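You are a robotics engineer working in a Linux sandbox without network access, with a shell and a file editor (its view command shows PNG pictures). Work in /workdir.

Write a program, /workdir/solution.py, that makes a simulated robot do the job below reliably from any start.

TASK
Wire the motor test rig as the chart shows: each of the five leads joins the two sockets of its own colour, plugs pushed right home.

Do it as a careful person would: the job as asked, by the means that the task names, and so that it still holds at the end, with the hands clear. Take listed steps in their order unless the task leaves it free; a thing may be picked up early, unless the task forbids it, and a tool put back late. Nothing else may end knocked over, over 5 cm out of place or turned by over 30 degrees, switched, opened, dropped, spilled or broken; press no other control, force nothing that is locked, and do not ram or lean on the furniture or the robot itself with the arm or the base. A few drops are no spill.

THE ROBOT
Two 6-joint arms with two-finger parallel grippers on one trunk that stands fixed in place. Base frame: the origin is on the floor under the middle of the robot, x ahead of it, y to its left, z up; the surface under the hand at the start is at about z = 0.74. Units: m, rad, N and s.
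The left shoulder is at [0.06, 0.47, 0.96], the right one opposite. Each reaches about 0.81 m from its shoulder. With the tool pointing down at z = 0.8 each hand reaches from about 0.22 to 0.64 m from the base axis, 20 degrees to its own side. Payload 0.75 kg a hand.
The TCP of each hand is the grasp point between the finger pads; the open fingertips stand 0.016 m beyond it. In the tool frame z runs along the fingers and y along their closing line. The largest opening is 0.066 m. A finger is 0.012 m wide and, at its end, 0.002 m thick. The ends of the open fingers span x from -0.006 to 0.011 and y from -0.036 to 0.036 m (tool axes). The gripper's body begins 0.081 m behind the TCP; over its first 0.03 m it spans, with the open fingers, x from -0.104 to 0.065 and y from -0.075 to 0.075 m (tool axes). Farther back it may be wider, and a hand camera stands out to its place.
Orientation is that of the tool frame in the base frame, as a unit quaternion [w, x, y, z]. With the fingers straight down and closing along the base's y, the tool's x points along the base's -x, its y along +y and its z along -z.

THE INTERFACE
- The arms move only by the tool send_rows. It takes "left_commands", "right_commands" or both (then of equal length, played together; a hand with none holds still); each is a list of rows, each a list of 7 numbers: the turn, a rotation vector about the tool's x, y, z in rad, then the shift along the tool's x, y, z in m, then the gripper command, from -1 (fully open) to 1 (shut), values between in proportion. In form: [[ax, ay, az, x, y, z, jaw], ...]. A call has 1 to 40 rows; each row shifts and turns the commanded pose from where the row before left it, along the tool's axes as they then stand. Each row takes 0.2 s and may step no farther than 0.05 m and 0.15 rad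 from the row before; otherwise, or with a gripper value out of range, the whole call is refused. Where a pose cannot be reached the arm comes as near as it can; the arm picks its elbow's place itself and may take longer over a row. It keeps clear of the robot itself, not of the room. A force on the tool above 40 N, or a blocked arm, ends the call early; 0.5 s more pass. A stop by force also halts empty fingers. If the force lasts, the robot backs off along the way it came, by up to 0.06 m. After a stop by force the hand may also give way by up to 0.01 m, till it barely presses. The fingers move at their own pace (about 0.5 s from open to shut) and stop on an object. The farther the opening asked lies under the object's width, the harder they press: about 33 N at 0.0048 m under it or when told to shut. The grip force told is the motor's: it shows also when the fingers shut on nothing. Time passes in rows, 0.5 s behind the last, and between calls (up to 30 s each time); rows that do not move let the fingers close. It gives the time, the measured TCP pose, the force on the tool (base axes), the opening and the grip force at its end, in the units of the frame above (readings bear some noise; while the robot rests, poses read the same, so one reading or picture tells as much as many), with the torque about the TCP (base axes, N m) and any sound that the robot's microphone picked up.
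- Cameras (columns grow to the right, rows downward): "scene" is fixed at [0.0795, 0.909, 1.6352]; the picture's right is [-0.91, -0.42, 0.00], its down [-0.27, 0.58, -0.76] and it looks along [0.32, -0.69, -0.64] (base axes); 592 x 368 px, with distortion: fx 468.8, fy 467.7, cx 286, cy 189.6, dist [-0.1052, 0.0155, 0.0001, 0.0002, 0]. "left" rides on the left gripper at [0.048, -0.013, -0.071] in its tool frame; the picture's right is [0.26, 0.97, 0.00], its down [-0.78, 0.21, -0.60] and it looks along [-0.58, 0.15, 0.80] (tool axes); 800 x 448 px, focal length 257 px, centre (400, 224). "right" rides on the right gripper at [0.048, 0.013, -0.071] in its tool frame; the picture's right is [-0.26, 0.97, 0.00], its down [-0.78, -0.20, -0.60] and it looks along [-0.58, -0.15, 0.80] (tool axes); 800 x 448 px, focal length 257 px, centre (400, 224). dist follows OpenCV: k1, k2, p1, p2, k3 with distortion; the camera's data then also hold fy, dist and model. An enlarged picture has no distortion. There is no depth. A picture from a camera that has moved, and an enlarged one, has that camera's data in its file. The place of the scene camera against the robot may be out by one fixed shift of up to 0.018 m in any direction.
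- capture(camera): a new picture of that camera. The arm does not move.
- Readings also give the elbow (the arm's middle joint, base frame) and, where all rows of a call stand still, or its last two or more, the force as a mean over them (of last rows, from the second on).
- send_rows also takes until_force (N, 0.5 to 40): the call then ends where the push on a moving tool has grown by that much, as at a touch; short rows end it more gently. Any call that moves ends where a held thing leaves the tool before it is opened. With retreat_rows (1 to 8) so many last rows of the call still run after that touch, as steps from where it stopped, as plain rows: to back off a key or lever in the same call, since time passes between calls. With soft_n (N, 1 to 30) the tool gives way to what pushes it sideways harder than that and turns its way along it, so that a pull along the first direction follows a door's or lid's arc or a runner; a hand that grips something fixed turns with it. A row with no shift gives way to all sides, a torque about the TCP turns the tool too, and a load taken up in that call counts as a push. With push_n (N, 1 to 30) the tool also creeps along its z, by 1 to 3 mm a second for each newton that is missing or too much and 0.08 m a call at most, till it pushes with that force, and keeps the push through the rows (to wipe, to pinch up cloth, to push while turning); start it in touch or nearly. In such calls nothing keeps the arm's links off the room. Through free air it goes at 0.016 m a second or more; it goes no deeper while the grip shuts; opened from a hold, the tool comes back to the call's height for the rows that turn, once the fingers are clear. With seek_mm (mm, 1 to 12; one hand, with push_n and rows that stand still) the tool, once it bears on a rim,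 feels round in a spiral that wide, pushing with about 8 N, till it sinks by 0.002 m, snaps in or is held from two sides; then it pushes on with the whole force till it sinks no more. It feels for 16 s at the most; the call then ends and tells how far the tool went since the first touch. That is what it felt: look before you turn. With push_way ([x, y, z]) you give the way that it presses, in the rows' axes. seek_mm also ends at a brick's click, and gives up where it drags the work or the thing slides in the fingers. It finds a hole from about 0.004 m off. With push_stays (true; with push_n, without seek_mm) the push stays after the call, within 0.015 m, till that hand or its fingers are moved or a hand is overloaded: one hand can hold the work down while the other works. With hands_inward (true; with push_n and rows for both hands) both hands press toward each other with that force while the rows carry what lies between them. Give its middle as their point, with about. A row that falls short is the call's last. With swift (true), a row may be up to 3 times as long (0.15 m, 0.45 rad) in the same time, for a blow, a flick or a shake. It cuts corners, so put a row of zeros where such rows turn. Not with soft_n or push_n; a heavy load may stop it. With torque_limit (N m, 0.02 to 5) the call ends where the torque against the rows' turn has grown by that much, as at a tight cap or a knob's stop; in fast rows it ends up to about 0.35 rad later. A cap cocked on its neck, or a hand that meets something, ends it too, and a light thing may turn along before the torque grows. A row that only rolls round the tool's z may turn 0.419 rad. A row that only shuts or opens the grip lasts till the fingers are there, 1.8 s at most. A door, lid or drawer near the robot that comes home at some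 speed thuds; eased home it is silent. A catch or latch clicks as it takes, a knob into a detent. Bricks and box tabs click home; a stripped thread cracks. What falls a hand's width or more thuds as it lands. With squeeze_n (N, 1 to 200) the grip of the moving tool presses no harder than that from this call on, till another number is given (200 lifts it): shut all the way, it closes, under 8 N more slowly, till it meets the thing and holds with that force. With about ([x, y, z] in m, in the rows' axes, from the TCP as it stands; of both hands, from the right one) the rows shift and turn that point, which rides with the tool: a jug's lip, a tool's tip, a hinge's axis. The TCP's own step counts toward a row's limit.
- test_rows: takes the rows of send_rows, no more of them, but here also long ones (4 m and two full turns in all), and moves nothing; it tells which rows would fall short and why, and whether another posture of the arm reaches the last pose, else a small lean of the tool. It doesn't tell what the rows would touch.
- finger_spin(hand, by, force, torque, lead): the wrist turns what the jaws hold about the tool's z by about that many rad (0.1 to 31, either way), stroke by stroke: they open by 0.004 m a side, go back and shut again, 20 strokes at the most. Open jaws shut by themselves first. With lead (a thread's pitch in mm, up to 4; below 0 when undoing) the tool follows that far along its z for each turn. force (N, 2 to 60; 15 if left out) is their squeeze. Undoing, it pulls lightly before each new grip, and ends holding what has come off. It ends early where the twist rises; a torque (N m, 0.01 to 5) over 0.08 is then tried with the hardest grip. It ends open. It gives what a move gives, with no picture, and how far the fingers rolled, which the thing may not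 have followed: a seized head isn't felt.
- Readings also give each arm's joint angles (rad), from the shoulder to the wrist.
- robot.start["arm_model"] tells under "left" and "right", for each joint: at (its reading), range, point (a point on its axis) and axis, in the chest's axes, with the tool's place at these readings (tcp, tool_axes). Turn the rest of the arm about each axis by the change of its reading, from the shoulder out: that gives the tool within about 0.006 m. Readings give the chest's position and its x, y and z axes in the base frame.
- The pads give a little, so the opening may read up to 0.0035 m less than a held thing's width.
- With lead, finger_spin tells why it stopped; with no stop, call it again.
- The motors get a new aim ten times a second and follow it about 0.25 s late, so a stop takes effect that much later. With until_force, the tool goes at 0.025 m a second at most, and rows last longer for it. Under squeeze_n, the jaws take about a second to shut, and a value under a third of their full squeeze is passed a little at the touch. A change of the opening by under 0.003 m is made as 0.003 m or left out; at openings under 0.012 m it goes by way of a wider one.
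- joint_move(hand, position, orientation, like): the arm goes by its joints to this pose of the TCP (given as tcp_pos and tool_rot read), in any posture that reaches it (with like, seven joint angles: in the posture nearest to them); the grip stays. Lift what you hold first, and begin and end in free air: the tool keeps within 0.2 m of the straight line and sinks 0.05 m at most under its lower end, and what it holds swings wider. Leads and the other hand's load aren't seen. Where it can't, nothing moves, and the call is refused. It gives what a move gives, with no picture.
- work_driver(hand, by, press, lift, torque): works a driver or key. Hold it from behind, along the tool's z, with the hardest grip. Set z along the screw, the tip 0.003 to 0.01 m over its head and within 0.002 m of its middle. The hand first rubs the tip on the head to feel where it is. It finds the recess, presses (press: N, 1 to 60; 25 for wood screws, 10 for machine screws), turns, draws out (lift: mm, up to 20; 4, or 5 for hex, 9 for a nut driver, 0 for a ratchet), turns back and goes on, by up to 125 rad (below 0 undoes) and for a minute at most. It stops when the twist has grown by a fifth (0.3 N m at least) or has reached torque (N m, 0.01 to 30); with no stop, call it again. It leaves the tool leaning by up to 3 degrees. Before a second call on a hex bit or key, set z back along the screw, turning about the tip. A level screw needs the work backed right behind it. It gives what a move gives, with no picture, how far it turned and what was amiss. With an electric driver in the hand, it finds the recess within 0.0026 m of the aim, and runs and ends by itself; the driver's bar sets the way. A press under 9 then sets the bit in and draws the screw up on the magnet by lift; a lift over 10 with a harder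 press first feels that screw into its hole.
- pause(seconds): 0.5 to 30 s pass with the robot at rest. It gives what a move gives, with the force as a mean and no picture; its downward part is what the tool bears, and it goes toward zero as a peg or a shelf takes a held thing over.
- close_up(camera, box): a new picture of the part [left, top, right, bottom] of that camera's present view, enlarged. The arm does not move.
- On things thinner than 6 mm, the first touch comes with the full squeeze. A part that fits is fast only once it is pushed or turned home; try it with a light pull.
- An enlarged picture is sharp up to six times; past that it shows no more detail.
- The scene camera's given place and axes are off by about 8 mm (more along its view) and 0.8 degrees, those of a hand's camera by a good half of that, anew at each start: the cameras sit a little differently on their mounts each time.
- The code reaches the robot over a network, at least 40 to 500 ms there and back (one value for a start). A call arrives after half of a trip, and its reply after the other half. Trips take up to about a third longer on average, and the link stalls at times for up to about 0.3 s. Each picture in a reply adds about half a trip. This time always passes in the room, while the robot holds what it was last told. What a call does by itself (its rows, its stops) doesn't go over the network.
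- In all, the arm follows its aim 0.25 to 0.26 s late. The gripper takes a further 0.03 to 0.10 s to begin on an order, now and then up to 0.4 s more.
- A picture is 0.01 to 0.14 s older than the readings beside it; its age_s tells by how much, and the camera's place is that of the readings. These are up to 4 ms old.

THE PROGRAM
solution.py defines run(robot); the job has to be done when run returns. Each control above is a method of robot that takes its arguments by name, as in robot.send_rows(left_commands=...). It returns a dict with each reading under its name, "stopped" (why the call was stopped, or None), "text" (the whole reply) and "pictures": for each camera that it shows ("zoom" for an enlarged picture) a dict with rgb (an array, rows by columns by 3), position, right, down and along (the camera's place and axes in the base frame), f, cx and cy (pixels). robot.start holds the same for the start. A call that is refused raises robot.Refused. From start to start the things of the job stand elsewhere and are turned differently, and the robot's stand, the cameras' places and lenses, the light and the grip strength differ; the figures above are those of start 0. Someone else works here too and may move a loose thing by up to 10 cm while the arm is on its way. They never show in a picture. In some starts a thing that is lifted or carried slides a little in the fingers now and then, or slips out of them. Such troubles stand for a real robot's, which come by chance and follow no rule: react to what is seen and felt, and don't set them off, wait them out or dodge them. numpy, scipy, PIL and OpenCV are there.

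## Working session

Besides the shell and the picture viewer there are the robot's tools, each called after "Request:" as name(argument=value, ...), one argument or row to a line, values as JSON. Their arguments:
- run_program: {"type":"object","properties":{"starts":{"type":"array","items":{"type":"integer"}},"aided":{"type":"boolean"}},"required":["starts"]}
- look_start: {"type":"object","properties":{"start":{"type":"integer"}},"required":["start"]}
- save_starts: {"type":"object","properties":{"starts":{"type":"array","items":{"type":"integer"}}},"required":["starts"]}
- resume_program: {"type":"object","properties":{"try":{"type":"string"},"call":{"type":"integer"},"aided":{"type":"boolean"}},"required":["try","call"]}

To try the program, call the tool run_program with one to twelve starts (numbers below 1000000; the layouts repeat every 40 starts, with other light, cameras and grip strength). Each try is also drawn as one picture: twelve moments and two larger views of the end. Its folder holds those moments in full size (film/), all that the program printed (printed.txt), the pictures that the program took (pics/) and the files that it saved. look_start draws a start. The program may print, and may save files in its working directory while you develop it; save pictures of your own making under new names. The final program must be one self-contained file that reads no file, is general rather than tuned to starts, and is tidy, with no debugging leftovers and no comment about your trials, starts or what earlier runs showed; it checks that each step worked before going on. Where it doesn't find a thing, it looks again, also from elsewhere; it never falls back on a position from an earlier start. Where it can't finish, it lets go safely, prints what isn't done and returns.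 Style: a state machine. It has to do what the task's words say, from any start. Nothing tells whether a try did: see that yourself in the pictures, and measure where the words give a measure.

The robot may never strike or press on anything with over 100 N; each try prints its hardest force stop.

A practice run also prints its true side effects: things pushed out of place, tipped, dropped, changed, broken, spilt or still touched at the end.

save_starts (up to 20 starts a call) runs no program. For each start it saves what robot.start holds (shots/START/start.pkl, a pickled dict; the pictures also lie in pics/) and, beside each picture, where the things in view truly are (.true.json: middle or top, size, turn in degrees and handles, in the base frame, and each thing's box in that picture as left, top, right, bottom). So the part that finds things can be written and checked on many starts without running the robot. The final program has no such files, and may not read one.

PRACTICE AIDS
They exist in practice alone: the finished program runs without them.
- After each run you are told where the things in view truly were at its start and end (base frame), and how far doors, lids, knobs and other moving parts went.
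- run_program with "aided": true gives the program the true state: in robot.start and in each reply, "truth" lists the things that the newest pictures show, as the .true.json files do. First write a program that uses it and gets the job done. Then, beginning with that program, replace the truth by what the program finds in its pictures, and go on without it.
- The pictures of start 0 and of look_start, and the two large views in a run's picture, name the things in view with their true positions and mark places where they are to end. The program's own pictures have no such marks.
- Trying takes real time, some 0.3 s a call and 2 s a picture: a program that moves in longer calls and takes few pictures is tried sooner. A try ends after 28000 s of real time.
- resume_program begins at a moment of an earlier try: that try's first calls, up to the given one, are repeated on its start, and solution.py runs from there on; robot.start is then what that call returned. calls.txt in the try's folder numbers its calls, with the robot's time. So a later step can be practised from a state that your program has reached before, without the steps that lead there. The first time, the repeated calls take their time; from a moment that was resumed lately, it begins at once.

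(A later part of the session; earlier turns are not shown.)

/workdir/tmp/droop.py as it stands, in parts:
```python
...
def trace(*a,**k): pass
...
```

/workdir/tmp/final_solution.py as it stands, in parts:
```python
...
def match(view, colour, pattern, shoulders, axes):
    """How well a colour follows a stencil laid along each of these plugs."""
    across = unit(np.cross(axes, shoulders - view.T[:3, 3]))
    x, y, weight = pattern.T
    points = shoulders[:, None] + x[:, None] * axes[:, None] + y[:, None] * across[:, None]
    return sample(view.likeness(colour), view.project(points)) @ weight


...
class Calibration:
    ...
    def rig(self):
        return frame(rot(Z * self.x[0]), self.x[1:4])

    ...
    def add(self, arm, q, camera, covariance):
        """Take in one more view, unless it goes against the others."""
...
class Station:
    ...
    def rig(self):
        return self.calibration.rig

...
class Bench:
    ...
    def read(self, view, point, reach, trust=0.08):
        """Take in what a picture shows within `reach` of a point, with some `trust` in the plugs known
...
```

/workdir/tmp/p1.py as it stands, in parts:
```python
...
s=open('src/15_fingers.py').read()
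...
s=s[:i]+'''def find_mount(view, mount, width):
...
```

View /workdir/tmp/a.png

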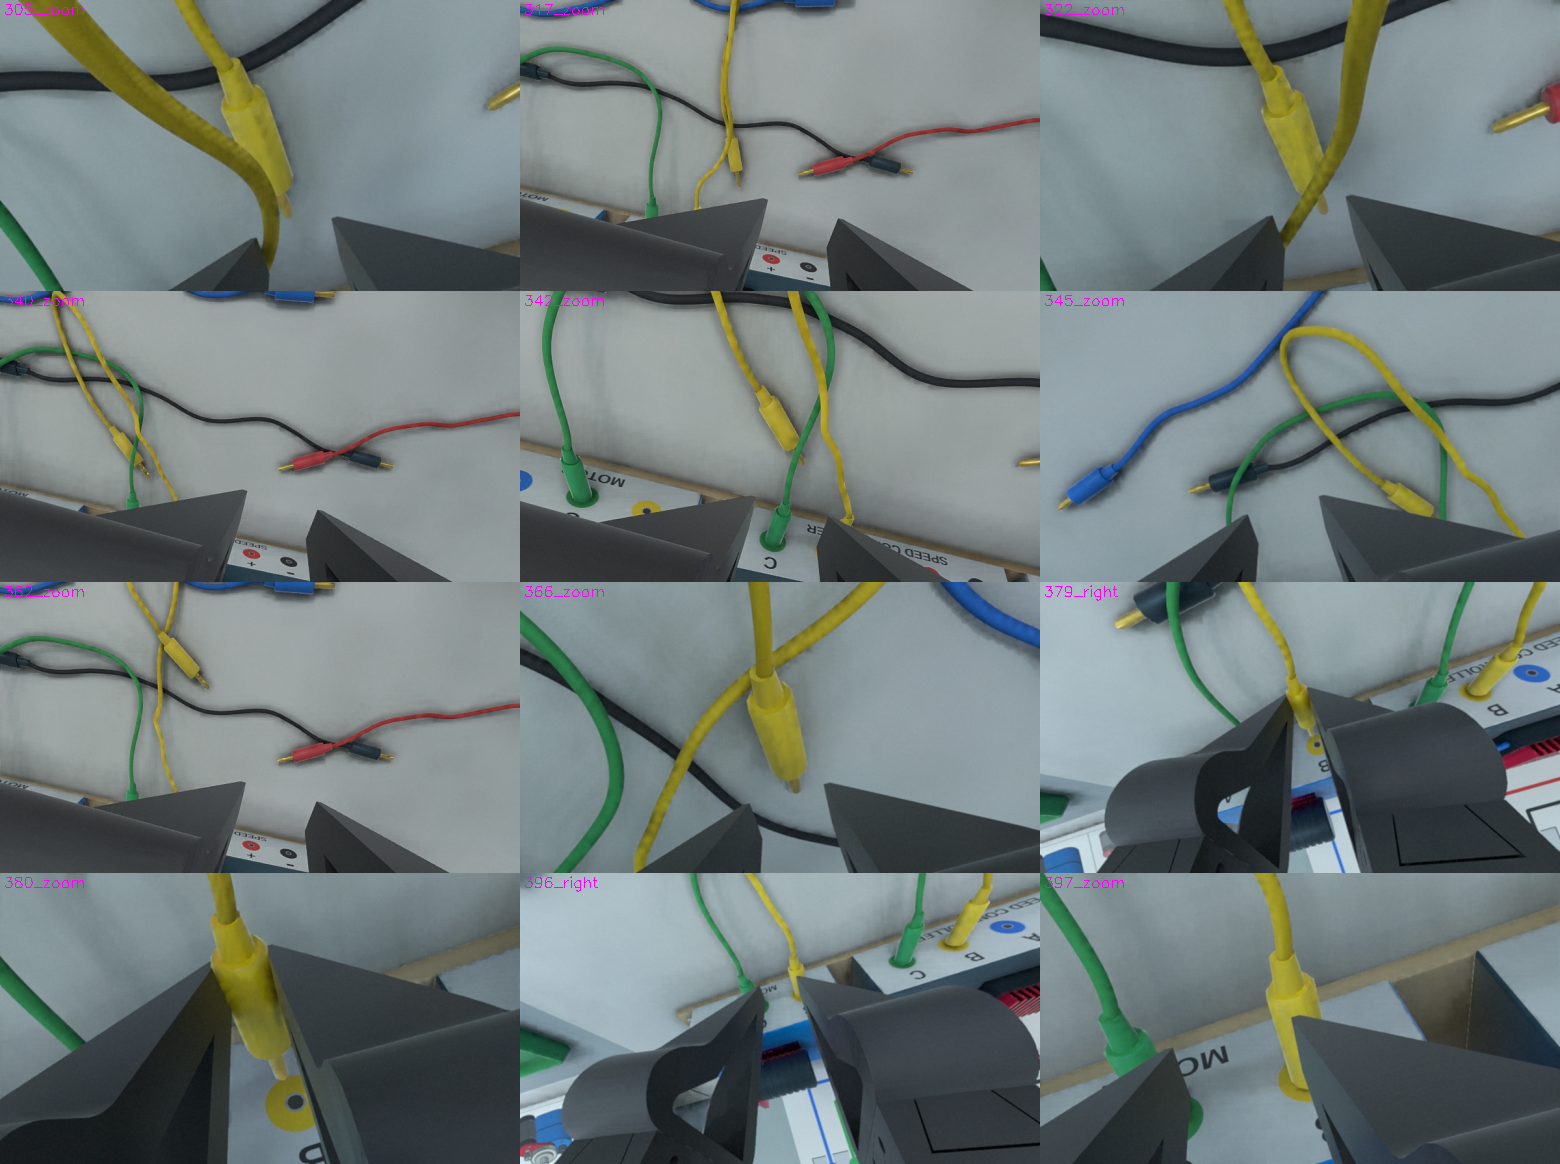

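```bash
cd /workdir && cat src/30_plug.py src/70_bench.py
```

```text
# ---------------------------------------------------------------- plugs

# A plug's frame has its origin on the shoulder and x along the pin. Profiles are (x, radius).
BODY = [(-0.030, 0.0047), (-0.029, 0.0055), (-0.001, 0.0055), (0.0, 0.0047)]
TAIL = [(-0.038, 0.0027), (-0.030, 0.0036)]
PIN = [(0.0, 0.0019), (0.014, 0.0019), (0.016, 0.0008)]
PIN_LENGTH = 0.016
PLUG_RADIUS = 0.0055
DROOP = 2 * DEG


def lathe(profile):
    a = np.linspace(0, 2 * np.pi, 48, endpoint=False)
    return np.array([[x, r * np.cos(t), r * np.sin(t)] for x, r in profile for t in a])


PARTS = [lathe(BODY), lathe(TAIL), lathe(PIN)]


def plug_frame(shoulder, heading, pitch=0.0):
    return frame(rot(Z * heading) @ rot(-Y * pitch), shoulder)


def heading_of(T):
    return np.arctan2(T[1, 0], T[0, 0])


def plug_hulls(view, plug):
    """For each part of a plug, its outline in the picture and the model points on it."""
    hulls = []
    for points in PARTS:
        uv = view.project(apply(plug, points)).astype(np.float32)
        k = cv2.convexHull(uv, returnPoints=False, clockwise=False)[:, 0]
        hulls.append((uv[k], points[k]))
    return hulls


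def plug_outline(view, plug, spacing):
    """Points round a plug's outline: in its frame, in the picture, their normals, and their part."""
    hulls, found = plug_hulls(view, plug), []
    for part, (uv, points) in enumerate(hulls):
        uv, points = np.vstack([uv, uv[:1]]), np.vstack([points, points[:1]])
        along = np.r_[0, np.cumsum(np.linalg.norm(np.diff(uv, axis=0), axis=1))]
        s = np.arange(0, along[-1], max(spacing, along[-1] / 150))
        k = np.clip(np.searchsorted(along, s, "right") - 1, 0, len(uv) - 2)
        model = np.stack([np.interp(s, along, c) for c in points.T], 1)
        pixel, normal = view.project(apply(plug, model)), normals_of(uv[k], uv[k + 1])
        keep = np.ones(len(s), bool)
        for other, (hull, _) in enumerate(hulls):
            if other != part:
                keep &= [cv2.pointPolygonTest(hull, tuple(p), False) < 0 for p in pixel + 2 * normal]
        found.append((model[keep], pixel[keep], normal[keep], np.full(keep.sum(), part)))
    return [np.concatenate(column) for column in zip(*found)]


def fit_plug(view, colour, guess, spread, reaches, with_pin=True):
    """Lay a plug's outline on the edges of a picture. `spread` tells how far it may turn and shift
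    from the guess. Gives its frame and the share of the visible outline that was found."""
    x, scale = np.zeros(6), view.scale(guess[:3, 3])
    for reach in reaches:
        pixels = max(2.0, reach * scale)
        model, uv, normal, part = plug_outline(view, guess @ nudge(x), max(1.5, 0.001 * scale))
        edges = np.array([find_edges(view.channel(colour), view.free, uv, normal, pixels, 0.04),
                          find_edges(view.channel("yellow"), view.free, uv, normal, pixels, 0.025)])
        offsets, found, visible = np.where(part < 2, edges[0], edges[1] * with_pin)
        found, target = found > 0, uv + normal * offsets[:, None]
        if found.sum() < 12:
            return guess, 0.0
        x, _ = refine(lambda x: ((view.project(apply(guess @ nudge(x), model)) - target) * normal).sum(1)[found]
                      / (0.4 * pixels), x, spread, rounds=3)
    return guess @ nudge(x), (found & (abs(offsets) < 0.6 * pixels)).sum() / max(visible.sum(), 12)


def stencil(*patches):
    """Points beside a plug's axis, as rows of (along, across, weight)."""
    return np.array([(x / 1000, y / 1000, weight / len(xs) / len(ys))
                     for xs, ys, weight in patches for x in xs for y in ys])


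COLOUR_STENCIL = stencil((range(-28, 0, 4), (-3.5, 0, 3.5), 0.36), ((-33, -36, -40, -44), (0,), 0.08),
                         (range(-28, 0, 4), (-8.5, 8.5), -0.22), ((-38, -42), (-5.5, 5.5), -0.06),
                         ((8, 12), (-4.5, 4.5), -0.08), ((22, 26), (0,), -0.04))
GOLD_STENCIL = stencil(((8, 10, 12, 14), (0,), 0.1), ((10, 14), (-4.5, 4.5), -0.06))
REAR_STENCIL = stencil((range(-29, -19), (-4.3, 4.3), 0.35), (range(-36, -8, 3), (0,), 0.2),
                       (range(-42, -32), (-4.7, 4.7), -0.3), (range(-30, -14, 3), (-8, 8), -0.15))


def match(view, colour, pattern, shoulders, axes):
    """How well a colour follows a stencil laid along each of these plugs."""
    across = unit(np.cross(axes, shoulders - view.T[:3, 3]))
    x, y, weight = pattern.T
    points = shoulders[:, None] + x[:, None] * axes[:, None] + y[:, None] * across[:, None]
    return sample(view.likeness(colour), view.project(points)) @ weight


def plug_merits(view, colour, shoulders, axes):
    """How much the picture looks like a plug at each of these places; 1 at best."""
    return match(view, colour, COLOUR_STENCIL, shoulders, axes) + match(view, "gold", GOLD_STENCIL, shoulders, axes)


def bench_map(view, colour, height, xs, ys):
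    """A colour's likeness on a level plane, with rows along `xs` and columns along `ys`."""
    points = np.stack(np.broadcast_arrays(xs[:, None], ys, height), -1)
    local = apply(inverse(view.T), points)
    return sample(view.likeness(colour), view.pixels(local)) * (local[..., 2] > 0.02)


def fit_lying(view, colour, guess):
    """The plug that lies on the bench near a guess: its frame, and how sure it is."""
    slides, best = box(np.arange(-0.006, 0.0061, 0.001), np.arange(-0.004, 0.0041, 0.001), [0]), (-np.inf, None)
    for turn in np.arange(-9, 10, 3) * DEG:
        plug = guess @ frame(p=-0.015 * X) @ plug_frame(0 * X, turn) @ frame(p=0.015 * X)
        shifts = slides @ plug[:3, :3].T
        merits = outline_merits(view, colour, plug, shifts)
        best = max(best, (merits.max(), shifted(plug, shifts[merits.argmax()])), key=lambda choice: choice[0])
    plug, share = fit_plug(view, colour, best[1], [1e-3, 0.02, 0.1, 0.003, 0.003, 0.0005], (0.0015, 0.001))
    return plug, (plug_merits(view, colour, plug[None, :3, 3], plug[None, :3, 0])[0] + share) / 2


def lying_plugs(view, colour, height, area):
    """The plugs of a colour that lie on the bench within an area (x0, x1, y0, y1), as (frame, merit)."""
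    xs, ys = np.arange(area[0], area[1], 0.0015), np.arange(area[2], area[3], 0.0015)
    flat = bench_map(view, colour, height, xs, ys)
    core, around = cv2.GaussianBlur(flat, (0, 0), 2.0), cv2.GaussianBlur(flat, (0, 0), 7.0)
    stout = np.where(core > 0.35, core - around, 0)
    peaks = np.argwhere((stout > 0.55) & (stout == ndimage.maximum_filter(stout, 11)))
    heading, along, across = (grid.ravel() for grid in np.meshgrid(
        np.arange(0, 360, 10) * DEG, np.arange(0.003, 0.028, 0.003), (-0.0015, 0, 0.0015)))
    axes = np.stack([np.cos(heading), np.sin(heading), 0 * heading], 1)
    found = []
    for i, j in sorted(peaks, key=lambda peak: -stout[tuple(peak)])[:12]:
        shoulders = [xs[i], ys[j], height] + along[:, None] * axes + across[:, None] * np.cross(Z, axes)
        merits = plug_merits(view, colour, shoulders, axes)
        ahead = axes @ axes[merits.argmax()] > 0
        for k in (np.where(ahead, merits, -1).argmax(), np.where(ahead, -1, merits).argmax()):
            if merits[k] > max(0.45, merits.max() - 0.15):
                found.append(fit_lying(view, colour, plug_frame(shoulders[k], heading[k])))
    return distinct(found)


def middle_of(plug):
    return apply(plug, [-0.015, 0, 0])


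def distinct(found):
    """Keep the best of the findings (frame, merit) that lie at one place."""
    kept = []
    for plug, merit in sorted(found, key=lambda finding: -finding[1]):
        if all(np.linalg.norm(middle_of(plug) - middle_of(other)) > 0.014 for other, _ in kept):
            kept.append((plug, merit))
    return kept


def outline_merits(view, colour, plug, shifts):
    """How well the picture's edges follow a plug's outline, with the plug moved by each of these shifts."""
    scale = view.scale(plug[:3, 3])
    model, _, normal, part = plug_outline(view, plug, max(1.0, 0.0008 * scale))
    uv, side = view.project(apply(plug, model) + shifts[:, None]), normal * max(1.0, 0.0005 * scale)
    falls = [sample(view.channel(name), uv - side) - sample(view.channel(name), uv + side)
             for name in (colour, "yellow")]
    shown = sample(view.free, uv - side) * sample(view.free, uv + side)
    return (shown * (np.tanh(np.maximum(np.where(part < 2, *falls), 0) / 0.08) - 0.4)).sum(1) / 50


def held_plug(view, colour, tool, guess):
    """Where a plug sits between the fingers: its frame in the tool's, and how well it fits.
    It may have slid along the pads, or turned between them."""
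    grip = apply(inverse(guess), PAD)[0] * X
    slides = box(np.arange(-0.012, 0.0121, 0.0008), [0], np.arange(-0.004, 0.0041, 0.001))
    doubt = 0.02 * np.log1p((slides[:, 0] / 0.002) ** 2) + 0.03 * np.log1p((slides[:, 2] / 0.001) ** 2)
    best = (-np.inf, None)
    for pitch in np.r_[-60:-15:3, -15:15:1.5, 15:61:3] * DEG:
        plug = tool @ guess @ frame(p=grip) @ plug_frame(0 * X, 0, pitch) @ frame(p=-grip)
        shifts = slides @ plug[:3, :3].T
        merits = outline_merits(view, colour, plug, shifts) - doubt - 0.02 * np.log1p((pitch / 0.05) ** 2)
        best = max(best, (merits.max(), shifted(plug, shifts[merits.argmax()])), key=lambda choice: choice[0])
    plug, share = fit_plug(view, colour, best[1], [1e-3, 0.02, 0.015, 0.001, 0.0005, 0.0007], (0.001, 0.0007, 0.0005))
    trace("   merit", round(best[0], 2), level=1)
    return inverse(tool) @ plug, share


def plug_in_socket(view, colour, socket):
    """How far a socket's plug stands out from home, or None if no plug is seen there, and whether that is
    seen clearly. It droops, its cord may pull it askew, and its shoulder doesn't show against the socket's ring."""
    outs, turns = (grid.ravel() for grid in np.meshgrid(np.arange(-0.002, 0.0165, 0.001), np.arange(-18, 19, 2) * DEG))
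    axes = np.c_[np.cos(turns), np.sin(turns), 0 * turns] @ socket[:3, :3].T
    merits = match(view, colour, REAR_STENCIL, socket[:3, 3] - outs[:, None] * axes, axes) - turns ** 2
    guess = socket @ plug_frame(0 * X, turns[merits.argmax()], DROOP) @ frame(p=-outs[merits.argmax()] * X)
    view = view.without([apply(socket, box((-0.004, 0.002), (-0.01, 0.01), (-0.006, 0.007)))], 0)
    plug, share = fit_plug(view, colour, guess, [1e-3, 0.002, 0.04, 0.003, 0.0007, 0.0003],
                           (0.002, 0.001, 0.0007), with_pin=False)
    out = -apply(inverse(socket), plug[:3, 3])[0]
    trace("socket", round(merits.max(), 2), round(share, 2), mm([out]), round(turns[merits.argmax()] / DEG))
    return (out if merits.max() + share > 0.8 else None), share > 0.7


def seated_solid(k):
    """The room that a plug in socket `k` takes up, in the rig's frame."""
    return box((-0.045, 0), SOCKET_POINTS[k, 1] + np.array([-0.006, 0.006]), (-0.006, 0.006))


# ---------------------------------------------------------------- what lies on the bench

LOOK_DISTANCE, LOOK_SIZE = 0.22, 0.085
LANDMARKS = np.array([[0.016, 0, 0], [-0.015, 0.009, 0], [-0.015, -0.009, 0], [-0.045, 0, 0]])
FOOTPRINT = box(np.arange(-0.002, 0.0111, 0.001),
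                (-0.012, -0.0105, -0.009, -0.0075, 0.0075, 0.009, 0.0105, 0.012), [-0.003])
PLUG_SIDES = box(np.arange(-0.03, 0.012, 0.001), (-0.012, -0.0095, 0.0095, 0.012), [-0.001]).reshape(-1, 4, 3)
PLUG_TOP = box(np.arange(-0.029, 0, 0.001), (-0.003, -0.0015, 0, 0.0015, 0.003), [0.002])


class Lying:
    """A plug on the bench. `crowding` tells, for each of BACKS, how much lies where the fingers would go;
    it is `buried` if another lead lies over it, or its own cord crosses it."""

    def __init__(self, colour, plug, merit=1.0, view=None):
        self.colour, self.frame, self.merit = colour, plug, merit
        self.middle, self.fresh = middle_of(plug), True
        self.crowding, self.buried = np.zeros(len(BACKS)), False
        if view:
            self.crowding = covered([view], colour, apply(plug, FOOTPRINT - np.outer(BACKS, X)[:, None])).mean(1)
            looped = (likeness_in([view], colour, apply(plug, PLUG_SIDES)) > 0.5).sum(0).min() > 2
            self.buried = looped or covered([view], colour, apply(plug, PLUG_TOP)).mean() > 0.06


class Bench:
    """The loose plugs, as last seen, and which lead lies over which."""

    def __init__(self, station):
        self.station, self.plugs, self.layers = station, [], None

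    def loose(self, colour):
        return [plug for plug in self.plugs if plug.colour == colour]

    def missing(self, colour):
        return len(self.loose(colour)) < len(self.station.open_sockets(colour))

    def near(self, old, reach):
        """The freshly seen plug that is the same as an old one, or None."""
        plugs = [plug for plug in self.loose(old.colour)
                 if plug.fresh and np.linalg.norm(plug.middle - old.middle) < reach]
        return plugs[0] if plugs else None

    def forget(self, plug):
        self.plugs = [other for other in self.plugs if other is not plug]

    def over(self, colour):
        return [upper for lower, upper in self.layers if lower == colour]

    def disturb(self):
        self.layers = None
        for plug in self.plugs:
            plug.fresh = False

    def read(self, view, point, reach, trust=0.08):
        """Take in what a picture shows within `reach` of a point, with some `trust` in the plugs known
        to lie there. Gives it with the rig masked."""
        station = self.station
        view = view.without([apply(station.rig, solid) for solid in RIG_SOLIDS] + station.seated_solids(), 0.0)
        area = (point[0] - reach, point[0] + reach, point[1] - reach, point[1] + reach)
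        shown = [plug for plug in self.plugs if view.shows(apply(plug.frame, LANDMARKS)).mean() > 0.5
                 and abs(plug.middle - point).max() < reach - 0.02]
        self.plugs = [plug for plug in self.plugs
                      if plug not in shown or not view.shows(apply(plug.frame, LANDMARKS)).all()]
        for colour in filter(station.open_sockets, COLOURS):
            known = [fit_lying(view, colour, self.flat(plug.frame)) for plug in shown if plug.colour == colour]
            found = lying_plugs(view, colour, station.table + PLUG_RADIUS, area)
            for plug, merit in distinct(found + [(plug, merit + trust) for plug, merit in known]):
                trace("  saw", colour, mm(middle_of(plug)[:2]), round(heading_of(plug) / DEG), round(merit, 2), level=1)
                if merit > 0.68:
                    self.note(Lying(colour, plug, merit, view))
        return view

    def flat(self, plug):
        """This plug's frame, level on the bench."""
        return plug_frame([*plug[:2, 3], self.station.table + PLUG_RADIUS], heading_of(plug))

    def note(self, new):
        same = [plug for plug in self.loose(new.colour) if np.linalg.norm(plug.middle - new.middle) < 0.02]
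        if all(not plug.fresh or plug.merit < new.merit + 0.1 for plug in same):
            self.plugs = [plug for plug in self.plugs if plug not in same] + [new]
        ranked = sorted(self.loose(new.colour), key=lambda plug: -plug.merit - 0.15 * plug.fresh)
        self.plugs = [plug for plug in self.plugs if plug not in ranked[len(self.station.open_sockets(new.colour)):]]

    def look_at(self, point, turn=0.0, scale=1.0):
        point = point + max(0.0, BODY_FRONT + 0.035 - point[0]) * X
        arm = self.station.view_from_above(point, LOOK_DISTANCE * scale, turn)
        return self.read(self.station.look(arm, point, LOOK_SIZE * scale), point, 0.17 * scale)

    def overlook(self):
        """See how the leads cross in the middle, where the supply leads and the motor leads meet."""
        view = self.look_at(apply(self.station.rig, [-0.12, 0.02, -SOCKET_HEIGHT]), scale=1.6)
        self.layers = {(lower, upper) for lower, upper, _ in crossings(view, self.station.table)}
        trace("layers", *sorted(upper[:3] + "/" + lower[:3] for lower, upper in self.layers))

    def cord(self, colour, plug, views):
        """Look along a plug's cord. Gives its points, how well each is seen, and the pictures."""
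        views, point = list(views), apply(plug, -0.1 * X)
        for _ in range(4):
            views.append(self.look_at(np.r_[point[:2], self.station.table]))
            cord, seen = follow_cord(views, colour, plug, self.station.table)
            hidden = ndimage.minimum_filter1d(~np.any([view.shows(cord) for view in views], axis=0), 5)[12:-12]
            if not hidden.any():
                break
            point = cord[16 + hidden.argmax()]
        return cord, seen, views

    def spots(self):
        """Points from which the whole bench in front of the rig is seen, in an order that is short to go."""
        rows = self.station.rig[0, 3] - np.array([0.04, 0.14, 0.24])
        return [np.array([x, y, self.station.table]) for n, y in enumerate((-0.36, -0.18, 0, 0.18, 0.36))
                for x in rows[::(-1) ** n]]
```

```bash
cd /workdir && cat src/35_cord.py src/60_plan.py
```

```text
# ---------------------------------------------------------------- cords

CORD, CORD_RADIUS, CORD_STEP = 0.32, 0.002, 0.006
CORD_LENGTHS = np.arange(0, CORD + 0.048, CORD_STEP)
ON_PLUG = -np.outer(0.014 + CORD_LENGTHS[:5], X)
RING = np.array([[r * np.cos(a), r * np.sin(a), 0] for r in (0.3, 0.65, 1) for a in np.arange(0, 360, 30) * DEG])


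def likeness_in(views, colour, points):
    """A colour's likeness at these points, from several pictures together."""
    each = np.array([sample(view.likeness(colour), view.project(points)) for view in views])
    return np.where(each.max(0) > 0, each.max(0), each.min(0))


def covered(views, colour, points):
    """Whether any other lead than this one shows at these points."""
    return np.max([likeness_in(views, other, points) for other in COLOURS if other != colour], axis=0) > 0.7


def clutter(views, colour, points, radius):
    """The share of the bench round each point that the other leads cover."""
    return covered(views, colour, points[:, None] + radius * RING).mean(1)


def follow_cord(views, colour, plug, table):
    """The way of a lead from this plug's middle to the other's: points at CORD_LENGTHS, and how well each is seen."""
    bends = np.linspace(-0.45, 0.45, 7)
    ways, headings, merits = apply(plug, ON_PLUG)[None], np.array([heading_of(plug) + np.pi]), np.zeros(1)
    for length in CORD_LENGTHS[len(ON_PLUG):]:
        merits, headings = (merits[:, None] - 2 * bends ** 2).ravel(), (headings[:, None] + bends).ravel()
        ways, axes = np.repeat(ways, len(bends), 0), np.stack([np.cos(headings), np.sin(headings), 0 * headings], 1)
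        ahead = ways[:, -1] + CORD_STEP * axes
        ahead[:, 2] = np.interp(length, (0.045, 0.175), (plug[2, 3], table + CORD_RADIUS))
        across = np.cross(Z, axes)[:, None] * [[-0.0014], [0], [0.0014]]
        seen = likeness_in(views, colour, ahead[:, None] + across).mean(1)
        again = np.linalg.norm(ways[:, :-2] - ahead[:, None], axis=2).min(1, initial=1) < CORD_STEP
        merits += np.where(again, -0.5, seen)
        order = np.argsort(-merits)
        cells = np.round(np.c_[ahead[:, :2] / 0.0015, headings / 0.3])[order]
        keep = order[np.sort(np.unique(cells, axis=0, return_index=True)[1])[:500]]
        ways, headings, merits = np.concatenate([ways, ahead[:, None]], 1)[keep], headings[keep], merits[keep]
    return ways[0], likeness_in(views, colour, ways[0])


def crossings(view, table):
    """Where a picture shows one lead cut in two by another that lies over it: (lower, upper, point)."""
    width = 2 * CORD_RADIUS * view.scale(view.cast([view.width / 2, view.height / 2], table))
    reach, pieces, found = np.ones((2 * round(1.4 * width) + 1,) * 2), {}, []
    for colour in COLOURS:
        _, labels, sizes, _ = cv2.connectedComponentsWithStats((view.likeness(colour) > 0).astype(np.uint8))
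        pieces[colour] = np.where(sizes[labels, cv2.CC_STAT_AREA] > 2.5 * width ** 2, labels, 0).astype(np.float32)
    for lower, labels in pieces.items():
        between = cv2.dilate(labels, reach) > cv2.erode(np.where(labels > 0, labels, 1e6), reach)
        for upper in set(COLOURS) - {lower}:
            _, _, sizes, middles = cv2.connectedComponentsWithStats((between & (pieces[upper] > 0)).astype(np.uint8))
            found += [(lower, upper, view.cast(uv, table))
                      for uv, size in zip(middles[1:], sizes[1:, cv2.CC_STAT_AREA]) if size > 0.7 * width ** 2]
    return found


def trailed(point, ways, length):
    """Where a thing at `point` ends when a cord of this length is led along each of these ways.
    The cord draws it and, being stiff, also pushes it."""
    least = 0.7 * min(length, np.linalg.norm(point - ways[0, 0]))
    for ahead in ways:
        distance = np.linalg.norm(point - ahead, axis=1, keepdims=True) + 1e-9
        point = point + (point - ahead) * (np.clip(distance, least, length) / distance - 1)
    return point


def foreign(colour, other):
    """Whether one is a supply lead and the other a motor lead. Hooked together, such two are too short."""
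    return (colour in SUPPLY) != (other in SUPPLY)


def blocks(m, points):
    """Whether a plug in socket `m` keeps the fingers from plugs at these points of the rig's frame."""
    return (points[..., 0] > -0.065) & (abs(points[..., 1] - SOCKET_POINTS[m, 1]) < 0.06)


def traps(colour, points, k=None):
    """Whether the finished lead of this colour lies round these points of the rig's frame,
    or between them and socket `k`."""
    left, right = [y for other, _, y in SOCKETS if other == colour]
    reach, (x, y, _) = 0.045 + 0.42 * np.sqrt(CORD ** 2 - (left - right) ** 2), np.moveaxis(points, -1, 0)
    if k is not None and foreign(colour, SOCKETS[k][0]):
        left, right = (np.inf, right) if SOCKET_POINTS[k, 1] < right else (left, -np.inf)
    return (x > -reach) & (y > right - 0.025) & (y < left + 0.025) & (k is None or colour != SOCKETS[k][0])


# ---------------------------------------------------------------- choosing how to take a plug

NARROW = 0.018
HEEL = np.array([0.009, 0, 0.015])
BACKS = (0.019, 0.023, 0.016, 0.027)
HOVER = 0.05
RUN_UP = 0.06
FREE_FRONT = BODY_FRONT + 0.085
TILTS = np.array([22, 27, 17, 32, 12]) * DEG
ROLLS = np.array([0, 8, -8, 16, -16, 24, -24, 32, -32]) * DEG
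NEVER = 1e3
HAND_POINTS = skeleton(finger_solids(NARROW) + PALM, 0.016)
HAND_MARGINS = 0.001 + 0.06 * np.linalg.norm(HAND_POINTS - PAD, axis=1)


def rolled(roll):
    return frame(rot(X * roll))


def grip_on(tilt, roll, back=BACKS[0]):
    """The tool's frame in a lying plug's: the fingertips reach down to the bench, `back` behind the shoulder."""
    R = tool_axes(0, tilt)
    depth = (PLUG_RADIUS - (PLUG_RADIUS + 0.002) * abs(np.sin(roll))) / np.cos(roll)
    return rolled(roll) @ frame(R, np.array([-back, 0, -depth]) - R @ HEEL)


def pinch_on(point, heading, tilt):
    """The tool's frame with the fingertips down on the bench, at either side of a point of a cord."""
    R = tool_axes(heading, tilt)
    return frame(R, point - CORD_RADIUS * Z - R @ HEEL)


class Planner:
    """Rates the ways to hold a plug by the arm's reach and by the hand's room beside the rig."""

    def __init__(self, station):
        self.station = station

    def above(self, pose, height):
        """A pose raised by a height; near the rig it also draws away from the panels."""
        near = pose[0, 3] > self.station.rig[0, 3] - 0.05
        return shifted(pose, [-0.5 * near * max(0, height - 0.012), 0, height])

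    def room(self, tool, socket=None):
        """How much more room the hand has than it needs, against the rig and the plugs in it."""
        solids = np.array(RIG_SOLIDS + [seated_solid(k) for k in self.station.seated if k != socket])
        points = apply(inverse(self.station.rig) @ tool, HAND_POINTS)
        near = points[:, 0] > -0.07
        outside = np.maximum(solids.min(1) * [1, 1, 0] - Z - points[near, None], points[near, None] - solids.max(1))
        distance = np.linalg.norm(np.maximum(outside, 0), axis=2) + np.minimum(outside.max(2), 0)
        above = (points[:, 2] + SOCKET_HEIGHT - HAND_MARGINS)[HAND_POINTS[:, 2] < -0.02]
        return min(np.min(distance.min(1) - HAND_MARGINS[near], initial=0.02), above.min())

    def strain(self, arm, tool, before, socket=None):
        """The cost of a pose that the hand comes to from `before`."""
        ease = min(arm.ease(tool), arm.ease(before))
        room = self.room(tool, socket) if ease > 0.08 else -1
        if room < -0.006:
            return NEVER
        return 8 * max(0, 0.4 - ease) + 150 * max(0, 0.003 - room) + 2000 * max(0, -room)

    def best_roll(self, rate, weight):
        best = (NEVER, 0.0)
        for roll in ROLLS:
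            if weight * roll ** 2 < best[0]:
                best = min(best, (weight * roll ** 2 + rate(roll), roll))
        return best

    def pick(self, arm, plug, tilt):
        """The cost and the roll for taking a lying plug. Where the wrist would have to turn it the long way
        round, the cord would wind about the fingers."""
        reach = np.arctan2(*(plug - arm.real.base)[1::-1, 3])
        winds = abs(reach + (heading_of(plug) - reach + np.pi) % (2 * np.pi) - np.pi) > 170 * DEG

        def rate(roll):
            tool = plug @ grip_on(tilt, roll)
            return 8 * winds + self.strain(arm, tool, self.above(tool, HOVER))
        return self.best_roll(rate, 15)

    def seat(self, arm, k, held):
        """The cost and the roll for putting a plug, held at `held` in the tool's frame, into socket `k`."""
        def rate(roll):
            tool = self.station.socket(k) @ rolled(roll) @ inverse(held)
            return self.strain(arm, tool, shifted(tool, [-RUN_UP, 0, 0.045]), k)
        return self.best_roll(rate, 4)

    def seat_costs(self, k):
        return np.array([[self.seat(arm, k, inverse(grip_on(tilt, 0)))[0] + 20 * (tilt - TILTS[0]) ** 2
                          for tilt in TILTS] for arm in self.station.arms.values()])

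    def pick_costs(self, plug):
        return np.array([[self.pick(arm, plug, tilt)[0] for tilt in TILTS] for arm in self.station.arms.values()])

    def hold(self, costs):
        """The cheapest of a table of costs: (cost, arm, tilt)."""
        hand, tilt = np.unravel_index(costs.argmin(), costs.shape)
        return costs.min(), self.station.arms[HANDS[hand]], TILTS[tilt]

    def trapped(self, points, k=None):
        """Whether the fingers, or a plug for socket `k`, would catch on a finished lead at these points."""
        local = apply(inverse(self.station.rig), points)
        finished = itertools.filterfalse(self.station.open_sockets, COLOURS)
        return sum((traps(colour, local, k) for colour in finished), 0 * local[..., 0]) > 0

    def awkward(self, points, k):
        """What it costs later if the plug for socket `k` lies at these points."""
        x, y, _ = apply(inverse(self.station.rig), points).T
        beyond = [x + 0.09, np.maximum(FREE_FRONT - points[..., 0], 0.05 - BENCH_DEPTH - x), abs(y + 0.015) - 0.33]
        return 100 * np.maximum(beyond, 0).sum(0) + 4 * self.trapped(points + 0.015 * X, k)

    def hauls(self, point, ends, views):
        """The places to which a point of a cord may be drawn, and their costs. `ends` are the lead's plugs,
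        as (middle, length of cord up to it, socket)."""
        station, (x, y, _) = self.station, self.station.rig[:3, 3]
        goals = box(x - np.arange(0.06, BENCH_DEPTH, 0.03), y + np.arange(-0.37, 0.35, 0.03), point[2:])
        corners = np.where([True, False, False], goals, point)
        ways = np.vstack([np.linspace(point + 0 * goals, corners, 6), np.linspace(corners, goals, 8)])
        brink = np.maximum(x - BENCH_DEPTH + 0.11 - goals[:, 0], 0)
        costs = 4 * np.linalg.norm(goals - point, axis=1) + 35 * brink
        costs += 3 * self.trapped(point) + 3 * self.trapped(ways).any(0)
        for middle, length, k in ends:
            apart = np.linalg.norm(ways - middle, axis=2)
            if k in station.seated:
                costs += NEVER * (apart.max(0) > np.maximum(length - 0.06, apart[0]) + 0.005)
                continue
            # A short end goes along stiffly. A long one trails or, if it is pushed, buckles to any side.
            stiff = np.clip((0.13 - length) / 0.07, 0, 1)
            for share, places in ((stiff, middle + goals - point), (1 - stiff, trailed(middle, ways, length))):
                backward = np.maximum(unit(goals - places + 1e-6)[:, 0] - 0.6, 0) * (places != middle).any(1)
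                crowded = clutter(views, SOCKETS[k][0], places, 0.025)
                costs += share * (self.awkward(places, k) + 4 * crowded + 8 * backward)
            pushed = (1 - stiff) * (apart[0] - apart.min(0))
            costs += 1300 * pushed * np.maximum(brink, x - BENCH_DEPTH + 0.11 - middle[0])
        return goals, costs

    def fetch(self, cord, costs, ends, snags, views):
        """How to draw a lead to a better place by its cord, whose points have these costs: (arm, pinch, goal).
        `ends` are its plugs, as (middle, length of cord from it to each point, socket). The ends have to be
        drawn past the points numbered in `snags`."""
        choices, best = [], (NEVER / 2, None)
        for i in np.nonzero(costs < NEVER)[0]:
            goals, hauls = self.hauls(cord[i], [(middle, lengths[i], k) for middle, lengths, k in ends], views)
            for j in snags:
                length = (CORD_LENGTHS if j < i else CORD_LENGTHS[::-1])[i]
                hauls += 70 / len(snags) * np.maximum(length + 0.05 - np.linalg.norm(goals - cord[j], axis=1), 0)
            choices.append((costs[i] + hauls.min(), i, goals, costs[i] + hauls))
        for least, i, goals, totals in sorted(choices, key=lambda choice: choice[0]):
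            along = np.arctan2(*(cord[i + 1] - cord[i - 1])[1::-1])
            for askew, tilt, back, arm in itertools.product(
                    (0, 25, -25, 50, -50), (15, 28, 40), (0, 180), self.station.arms.values()):
                cost = 0.0008 * (askew ** 2 + (tilt - 15) ** 2)
                if least + cost < best[0]:
                    pinch = pinch_on(cord[i], along + (askew + back) * DEG, tilt * DEG)
                    cost += self.strain(arm, pinch, self.above(pinch, HOVER))
                for j in np.argsort(totals):
                    if totals[j] + cost >= best[0]:
                        break
                    goal = shifted(pinch, goals[j] - cord[i])
                    if arm.ease(goal) > 0.15 and self.room(goal) > 0.003:
                        best = (totals[j] + cost, (arm, pinch, goal))
        trace("  fetch cost", round(best[0], 1), "least", round(min([c[0] for c in choices] + [NEVER]), 1), len(choices))
        return best[1]

    def resting_place(self, arm, k, others):
        """Where this arm can lay down its plug so that it can be taken on to socket `k`: the plug's frame."""
        seat_costs, best = self.seat_costs(k), (NEVER, None)
        mates = [self.station.socket(m)[:3, 3] for m in self.station.seated if SOCKETS[m][0] == SOCKETS[k][0]]
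        for back, y, heading in itertools.product((0.1, 0.14, 0.18), np.arange(-0.36, 0.33, 0.04), (-45, 0, 45)):
            plug = self.station.rig @ plug_frame([-back, y, PLUG_RADIUS - SOCKET_HEIGHT], heading * DEG)
            tool, middle = plug @ grip_on(TILTS[0], 0), middle_of(plug)
            cost = 5 * np.linalg.norm(tool[:3, 3] - arm.pose[:3, 3]) + 0.5 * gap(tool, arm.pose)[1]
            cost += sum(100 * max(0, 0.06 - np.linalg.norm(middle_of(other) - middle)) for other in others)
            cost += sum(100 * max(0, np.linalg.norm(mate - 0.04 * X - middle) - CORD + 0.08) for mate in mates)
            cost += self.awkward(middle, k)
            if cost + seat_costs.min() < best[0]:
                cost += self.strain(arm, tool, self.above(tool, HOVER))
            if cost + seat_costs.min() < best[0]:
                cost += (self.pick_costs(plug) + seat_costs).min()
                best = min(best, (cost, plug), key=lambda choice: choice[0])
        return best[1]
```

```bash
cd /workdir && ls runs | sed 's/_start.*//' | uniq -c | tr '\n' ' '; sed -n 1,110p runs/037_start5019/trace.txt | cut -c1-170; grep -n "^SOCKETS" -A6 src/20_rig.py
```

```text
      1 002       1 004       1 005       3 006       2 007       3 008       2 009       2 010       2 011       1 012       1 013       1 014       4 015       8 016       8 017      12 018      12 019      12 020      12 021      12 022      12 023      10 024      10 026       4 027      12 028       1 029       1 030       1 031       1 032       8 033      12 034       1 035       1 036      12 037      12 038 .0 SURVEY
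15 survey 7 7 [-0.0153  0.4797  0.002   0.7782] -2.9 0.1 0.5 86.9 27.3 -31.8 -0.9 -4.5 0.2 -0.2 0.3 0.8 -6.0 -7.2 0.0 0.0 0.0 -3.0
31 survey 7 7 [0.0056 0.4905 0.0138 0.7785] 18.3 6.6 0.3 -35.1 13.8 27.4 0.0 -5.2 0.2 -0.9 0.1 0.7 -2.2 -19.4 0.0 -0.8 -2.6 -5.3
.31 SCAN
.33   saw green 438.7 -308.5 -96 0.96
.33   saw green 420.2 -431.7 -180 0.37
.33   saw green 403.5 -451.5 90 0.35
.33   saw green 499.6 -451.2 95 0.32
.33   saw green 485.3 -433.9 -14 0.31
.35   saw green 438.5 -307.8 -96 0.97
.35   saw green 409.7 -526.7 -66 0.4
.35   saw green 404.3 -448.3 90 0.36
.39   saw red 326.9 -120.7 -88 0.87
.39   saw blue 268.7 -120.7 -84 0.99
.41   saw black 386.2 -114.9 -93 0.9
.41   saw red 327.3 -120.8 -87 1.05
.41   saw yellow 450.1 -118.4 -77 0.77
.43   saw yellow 450.9 -118.0 -77 0.97
.43   saw green 438.7 -307.7 -96 1.04
.45   saw black 386.2 -105.0 -95 0.38
.45   saw yellow 449.8 -117.1 -77 0.97
.45   saw green 476.0 19.4 83 0.9
.47   saw black 385.9 -114.6 -92 1.02
.47   saw red 327.2 -119.3 -87 1.04
.47   saw green 475.9 19.0 83 0.68
.49   saw black 192.0 -23.5 90 0.43
.49   saw red 326.2 -119.5 -87 0.88
.49   saw blue 268.1 -118.6 -83 1.06
.52   saw red 312.9 209.7 92 0.98
.52   saw yellow 360.0 200.3 105 0.93
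.52   saw blue 232.1 207.9 96 0.95
.54   saw black 422.2 208.9 95 0.92
.54   saw red 313.6 209.0 92 1.03
.54   saw yellow 360.3 199.7 105 1.06
54 scan [('green', '438.7 -307.7', np.float64(1.04), np.float64(0.0)), ('yellow', '449.8 -117.1', np.float64(0.97), np.float64(0.21)), ('green', '476.0 19.4', np.float64(
.54 CHOOSE
.56   saw black 421.0 208.4 94 1.04
.56   saw black 385.6 -113.9 -92 1.03
.56   saw red 312.5 208.1 92 1.05
.56   saw red 326.6 -119.1 -87 0.97
.56   saw yellow 359.4 199.3 104 1.06
.56   saw yellow 450.0 -117.4 -77 0.96
.56   saw yellow 410.9 28.8 89 0.43
.56   saw green 476.1 19.5 83 0.98
56 layers yel/bla
.56 TAKE
56 take yellow 450.0 -117.4 -77 -> 7 right 17 8  [0.12 0.12 0.12 0.16]
.60   saw yellow 450.3 -116.8 -77 1.02
66   grip 19 [0.38 0.38 0.38 0.38] off 1.5 -2.0 -1.5 w 0.0099
.66 LIFT
.67 CARRY
.68 LINE_UP
71 sight -0.4 -2.0 -0.9 0.9 0.2 -0.8
.72    merit 0.78
72   line held 0.0 -0.0 0.8 pitch -1 0.9 roll 0 tip -19.1 -0.5 1.7
.72 ENTER
.76    tip -0.2 -0.7 -0.6
.77    tip 0.0 -0.6 -0.7
.78    tip 0.3 -0.3 -0.4
.79    tip 0.4 -0.4 -0.4
.80    tip 8.3 -0.4 0.2
80   in 8.3 -0.4 0.2
.80 PUSH
.81    bear 1 8.6 -0.1 0.3 17
.82    bear 1 9.8 -0.3 0.0 17
.83    bear 1 10.3 -0.3 0.0 23
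.84    bear 1 11.2 -0.4 0.1 26
.85    bear 1 15.5 -0.4 0.9 27
87   push snap 15.2 0.1 1.1
.87 RELEASE
90 sight 0.4 -4.1 -1.7 0.7 0.2 -0.2
91 socket 1.0 0.94 0.1 0
.91 CHOOSE
.94   saw black 421.5 208.9 95 1.02
.94   saw black 385.7 -114.8 -94 0.83
.94   saw red 312.9 208.5 92 1.05
.94   saw red 327.1 -119.0 -87 0.97
.94   saw yellow 358.1 104.7 87 0.97
.94   saw yellow 449.6 -159.6 161 0.37
.94   saw yellow 385.1 -112.1 117 0.28
.94   saw yellow 363.3 200.7 95 0.04
.94   saw green 475.8 16.4 80 0.96
94 layers bla/yel yel/bla yel/gre
.94 FETCH
94 fetch green 475.8 16.4
.96   saw green 474.9 14.9 79 0.99
.99   saw green 474.6 15.4 80 0.98
.101   saw green 437.7 -310.8 -95 1.06
.101   snags [0]
101   fetch cost 2.0 least 1.2 29
110   pinch right 453.4 -78.0 heading 54 tilt 15 off 1.0 -2.3 -1.5 w 0.0023 to 313.2 37.5
112   drawn w 0.0023
.112 LET_GO
.114 CHOOSE
.117   saw black 420.9 208.6 95 1.04
.117   saw black 385.6 -115.4 -95 0.99
.117   saw red 312.4 208.0 92 1.05
.117   saw red 326.8 -119.1 -87 0.8
.117   saw yellow 352.4 69.9 78 0.92
.117   saw yellow 377.2 -143.9 147 0.27
.117   saw yellow 354.3 104.0 84 0.18
.117   saw green 409.7 48.9 -6 0.96
.117   saw green 390.5 -178.7 -68 0.8
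.117   saw green 335.9 -44.2 -77 0.43
.117   saw green 340.6 -64.8 109 0.4
117 layers gre/bla gre/red gre/yel yel/bla yel/gre
.117 TAKE
117 take yellow 352.4 69.9 78 -> 5 right 27 0  [0. 0. 0. 0.]
.121   saw yellow 352.2 67.7 78 1.08
.121   saw green 410.0 48.3 -7 0.65
6:SOCKETS = [("red", "+", 0.205), ("black", "-", 0.164), ("black", "-", 0.082), ("red", "+", 0.041),
7-           ("blue", "A", 0.0), ("yellow", "B", -0.041), ("green", "C", -0.082),
8-           ("yellow", "B", -0.169), ("green", "C", -0.210), ("blue", "A", -0.251)]
9-COLOURS = ("black", "red", "yellow", "green", "blue")
10-SUPPLY = ("black", "red")
11-SOCKET_POINTS = np.array([[0, y, 0] for _, _, y in SOCKETS])
12-SOCKET_PITCH = 0.041
```

```bash
cd /workdir && cat > tmp/arch.py <<'E'
import glob,re,numpy as np,collections
S=[("red",0.205),("black",0.164),("black",0.082),("red",0.041),("blue",0),("yellow",-0.041),("green",-0.082),("yellow",-0.169),("green",-0.21),("blue",-0.251)]
rows=[]
for f in sorted(glob.glob('runs/0[23]*/trace.txt')):
    L=open(f).read().split('\n'); rig=None; seated=set(); cur=None
    for l in L:
        m=re.match(r'\d+ survey \d+ \d+ \[([^\]]*)\]',l)
        if m: rig=np.array(m.group(1).split(),float)
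        m=re.match(r'(\d+) take (\w+) ([-\d.]+) ([-\d.]+) ([-\d]+) -> (\d+)',l)
        if m and rig is not None:
            k=int(m.group(6)); mate=[j for j,s in enumerate(S) if s[0]==m.group(2) and j!=k][0]
            cur=dict(f=f,call=m.group(1),k=k,second=mate in seated,dx=float(m.group(3))/1000-rig[1],dy=float(m.group(4))/1000-rig[2]-S[mate][1],out='?'); rows.append(cur)
        if cur and cur['out']=='?':
            if ' gone' in l: cur['out']='gone'
            elif ' buried' in l: cur['out']='buried'
            elif re.match(r'\.\d+ RELEASE',l): cur['out']='ok'; seated.add(cur['k'])
            elif re.match(r'\.\d+ RECOVER',l): cur['out']='RECOVER'
            elif re.match(r'\.\d+ LAY_DOWN',l): cur['out']='lay'
            elif re.match(r'\.\d+ LET_GO',l): cur['out']='nogrip'
print(len(rows),collections.Counter(r['out'] for r in rows))
sec=[r for r in rows if r['second']]
for name,sel in (('under',lambda r:abs(r['dy'])<0.025 and r['dx']>-0.15),('near',lambda r:0.025<=abs(r['dy'])<0.05 and r['dx']>-0.15),('rest',lambda r:abs(r['dy'])>=0.05 or r['dx']<=-0.15)):
    print(name,collections.Counter(r['out'] for r in sec if sel(r)))
for r in sec:
    if abs(r['dy'])<0.025 and r['dx']>-0.15: print(r['f'][5:-10],r['call'],round(r['dx']*1000),round(r['dy']*1000),r['out'])
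E
python3 tmp/arch.py
```

```text
1048 Counter({'ok': 947, 'lay': 57, 'gone': 28, 'RECOVER': 9, 'nogrip': 5, 'buried': 2})
under Counter({'ok': 12, 'lay': 3, 'gone': 1})
near Counter({'ok': 8, 'lay': 2})
rest Counter({'ok': 455, 'lay': 34, 'gone': 17, 'RECOVER': 2, 'nogrip': 2, 'buried': 1})
020_start44 601 -138 -14 lay
020_start67 605 -148 9 ok
021_start60 157 -142 -7 ok
021_start95 184 -102 23 lay
022_start66 162 -69 19 ok
026_start66 161 -63 16 ok
033_start106 859 -148 -24 ok
033_start130 644 -142 -20 ok
033_start267 201 -145 18 ok
034_start106 163 -68 15 ok
034_start124 421 -150 4 ok
034_start129 588 -144 -23 lay
034_start135 336 -105 13 gone
034_start186 164 -64 -18 ok
034_start387 1042 -149 5 ok
034_start4027 583 -148 3 ok
```

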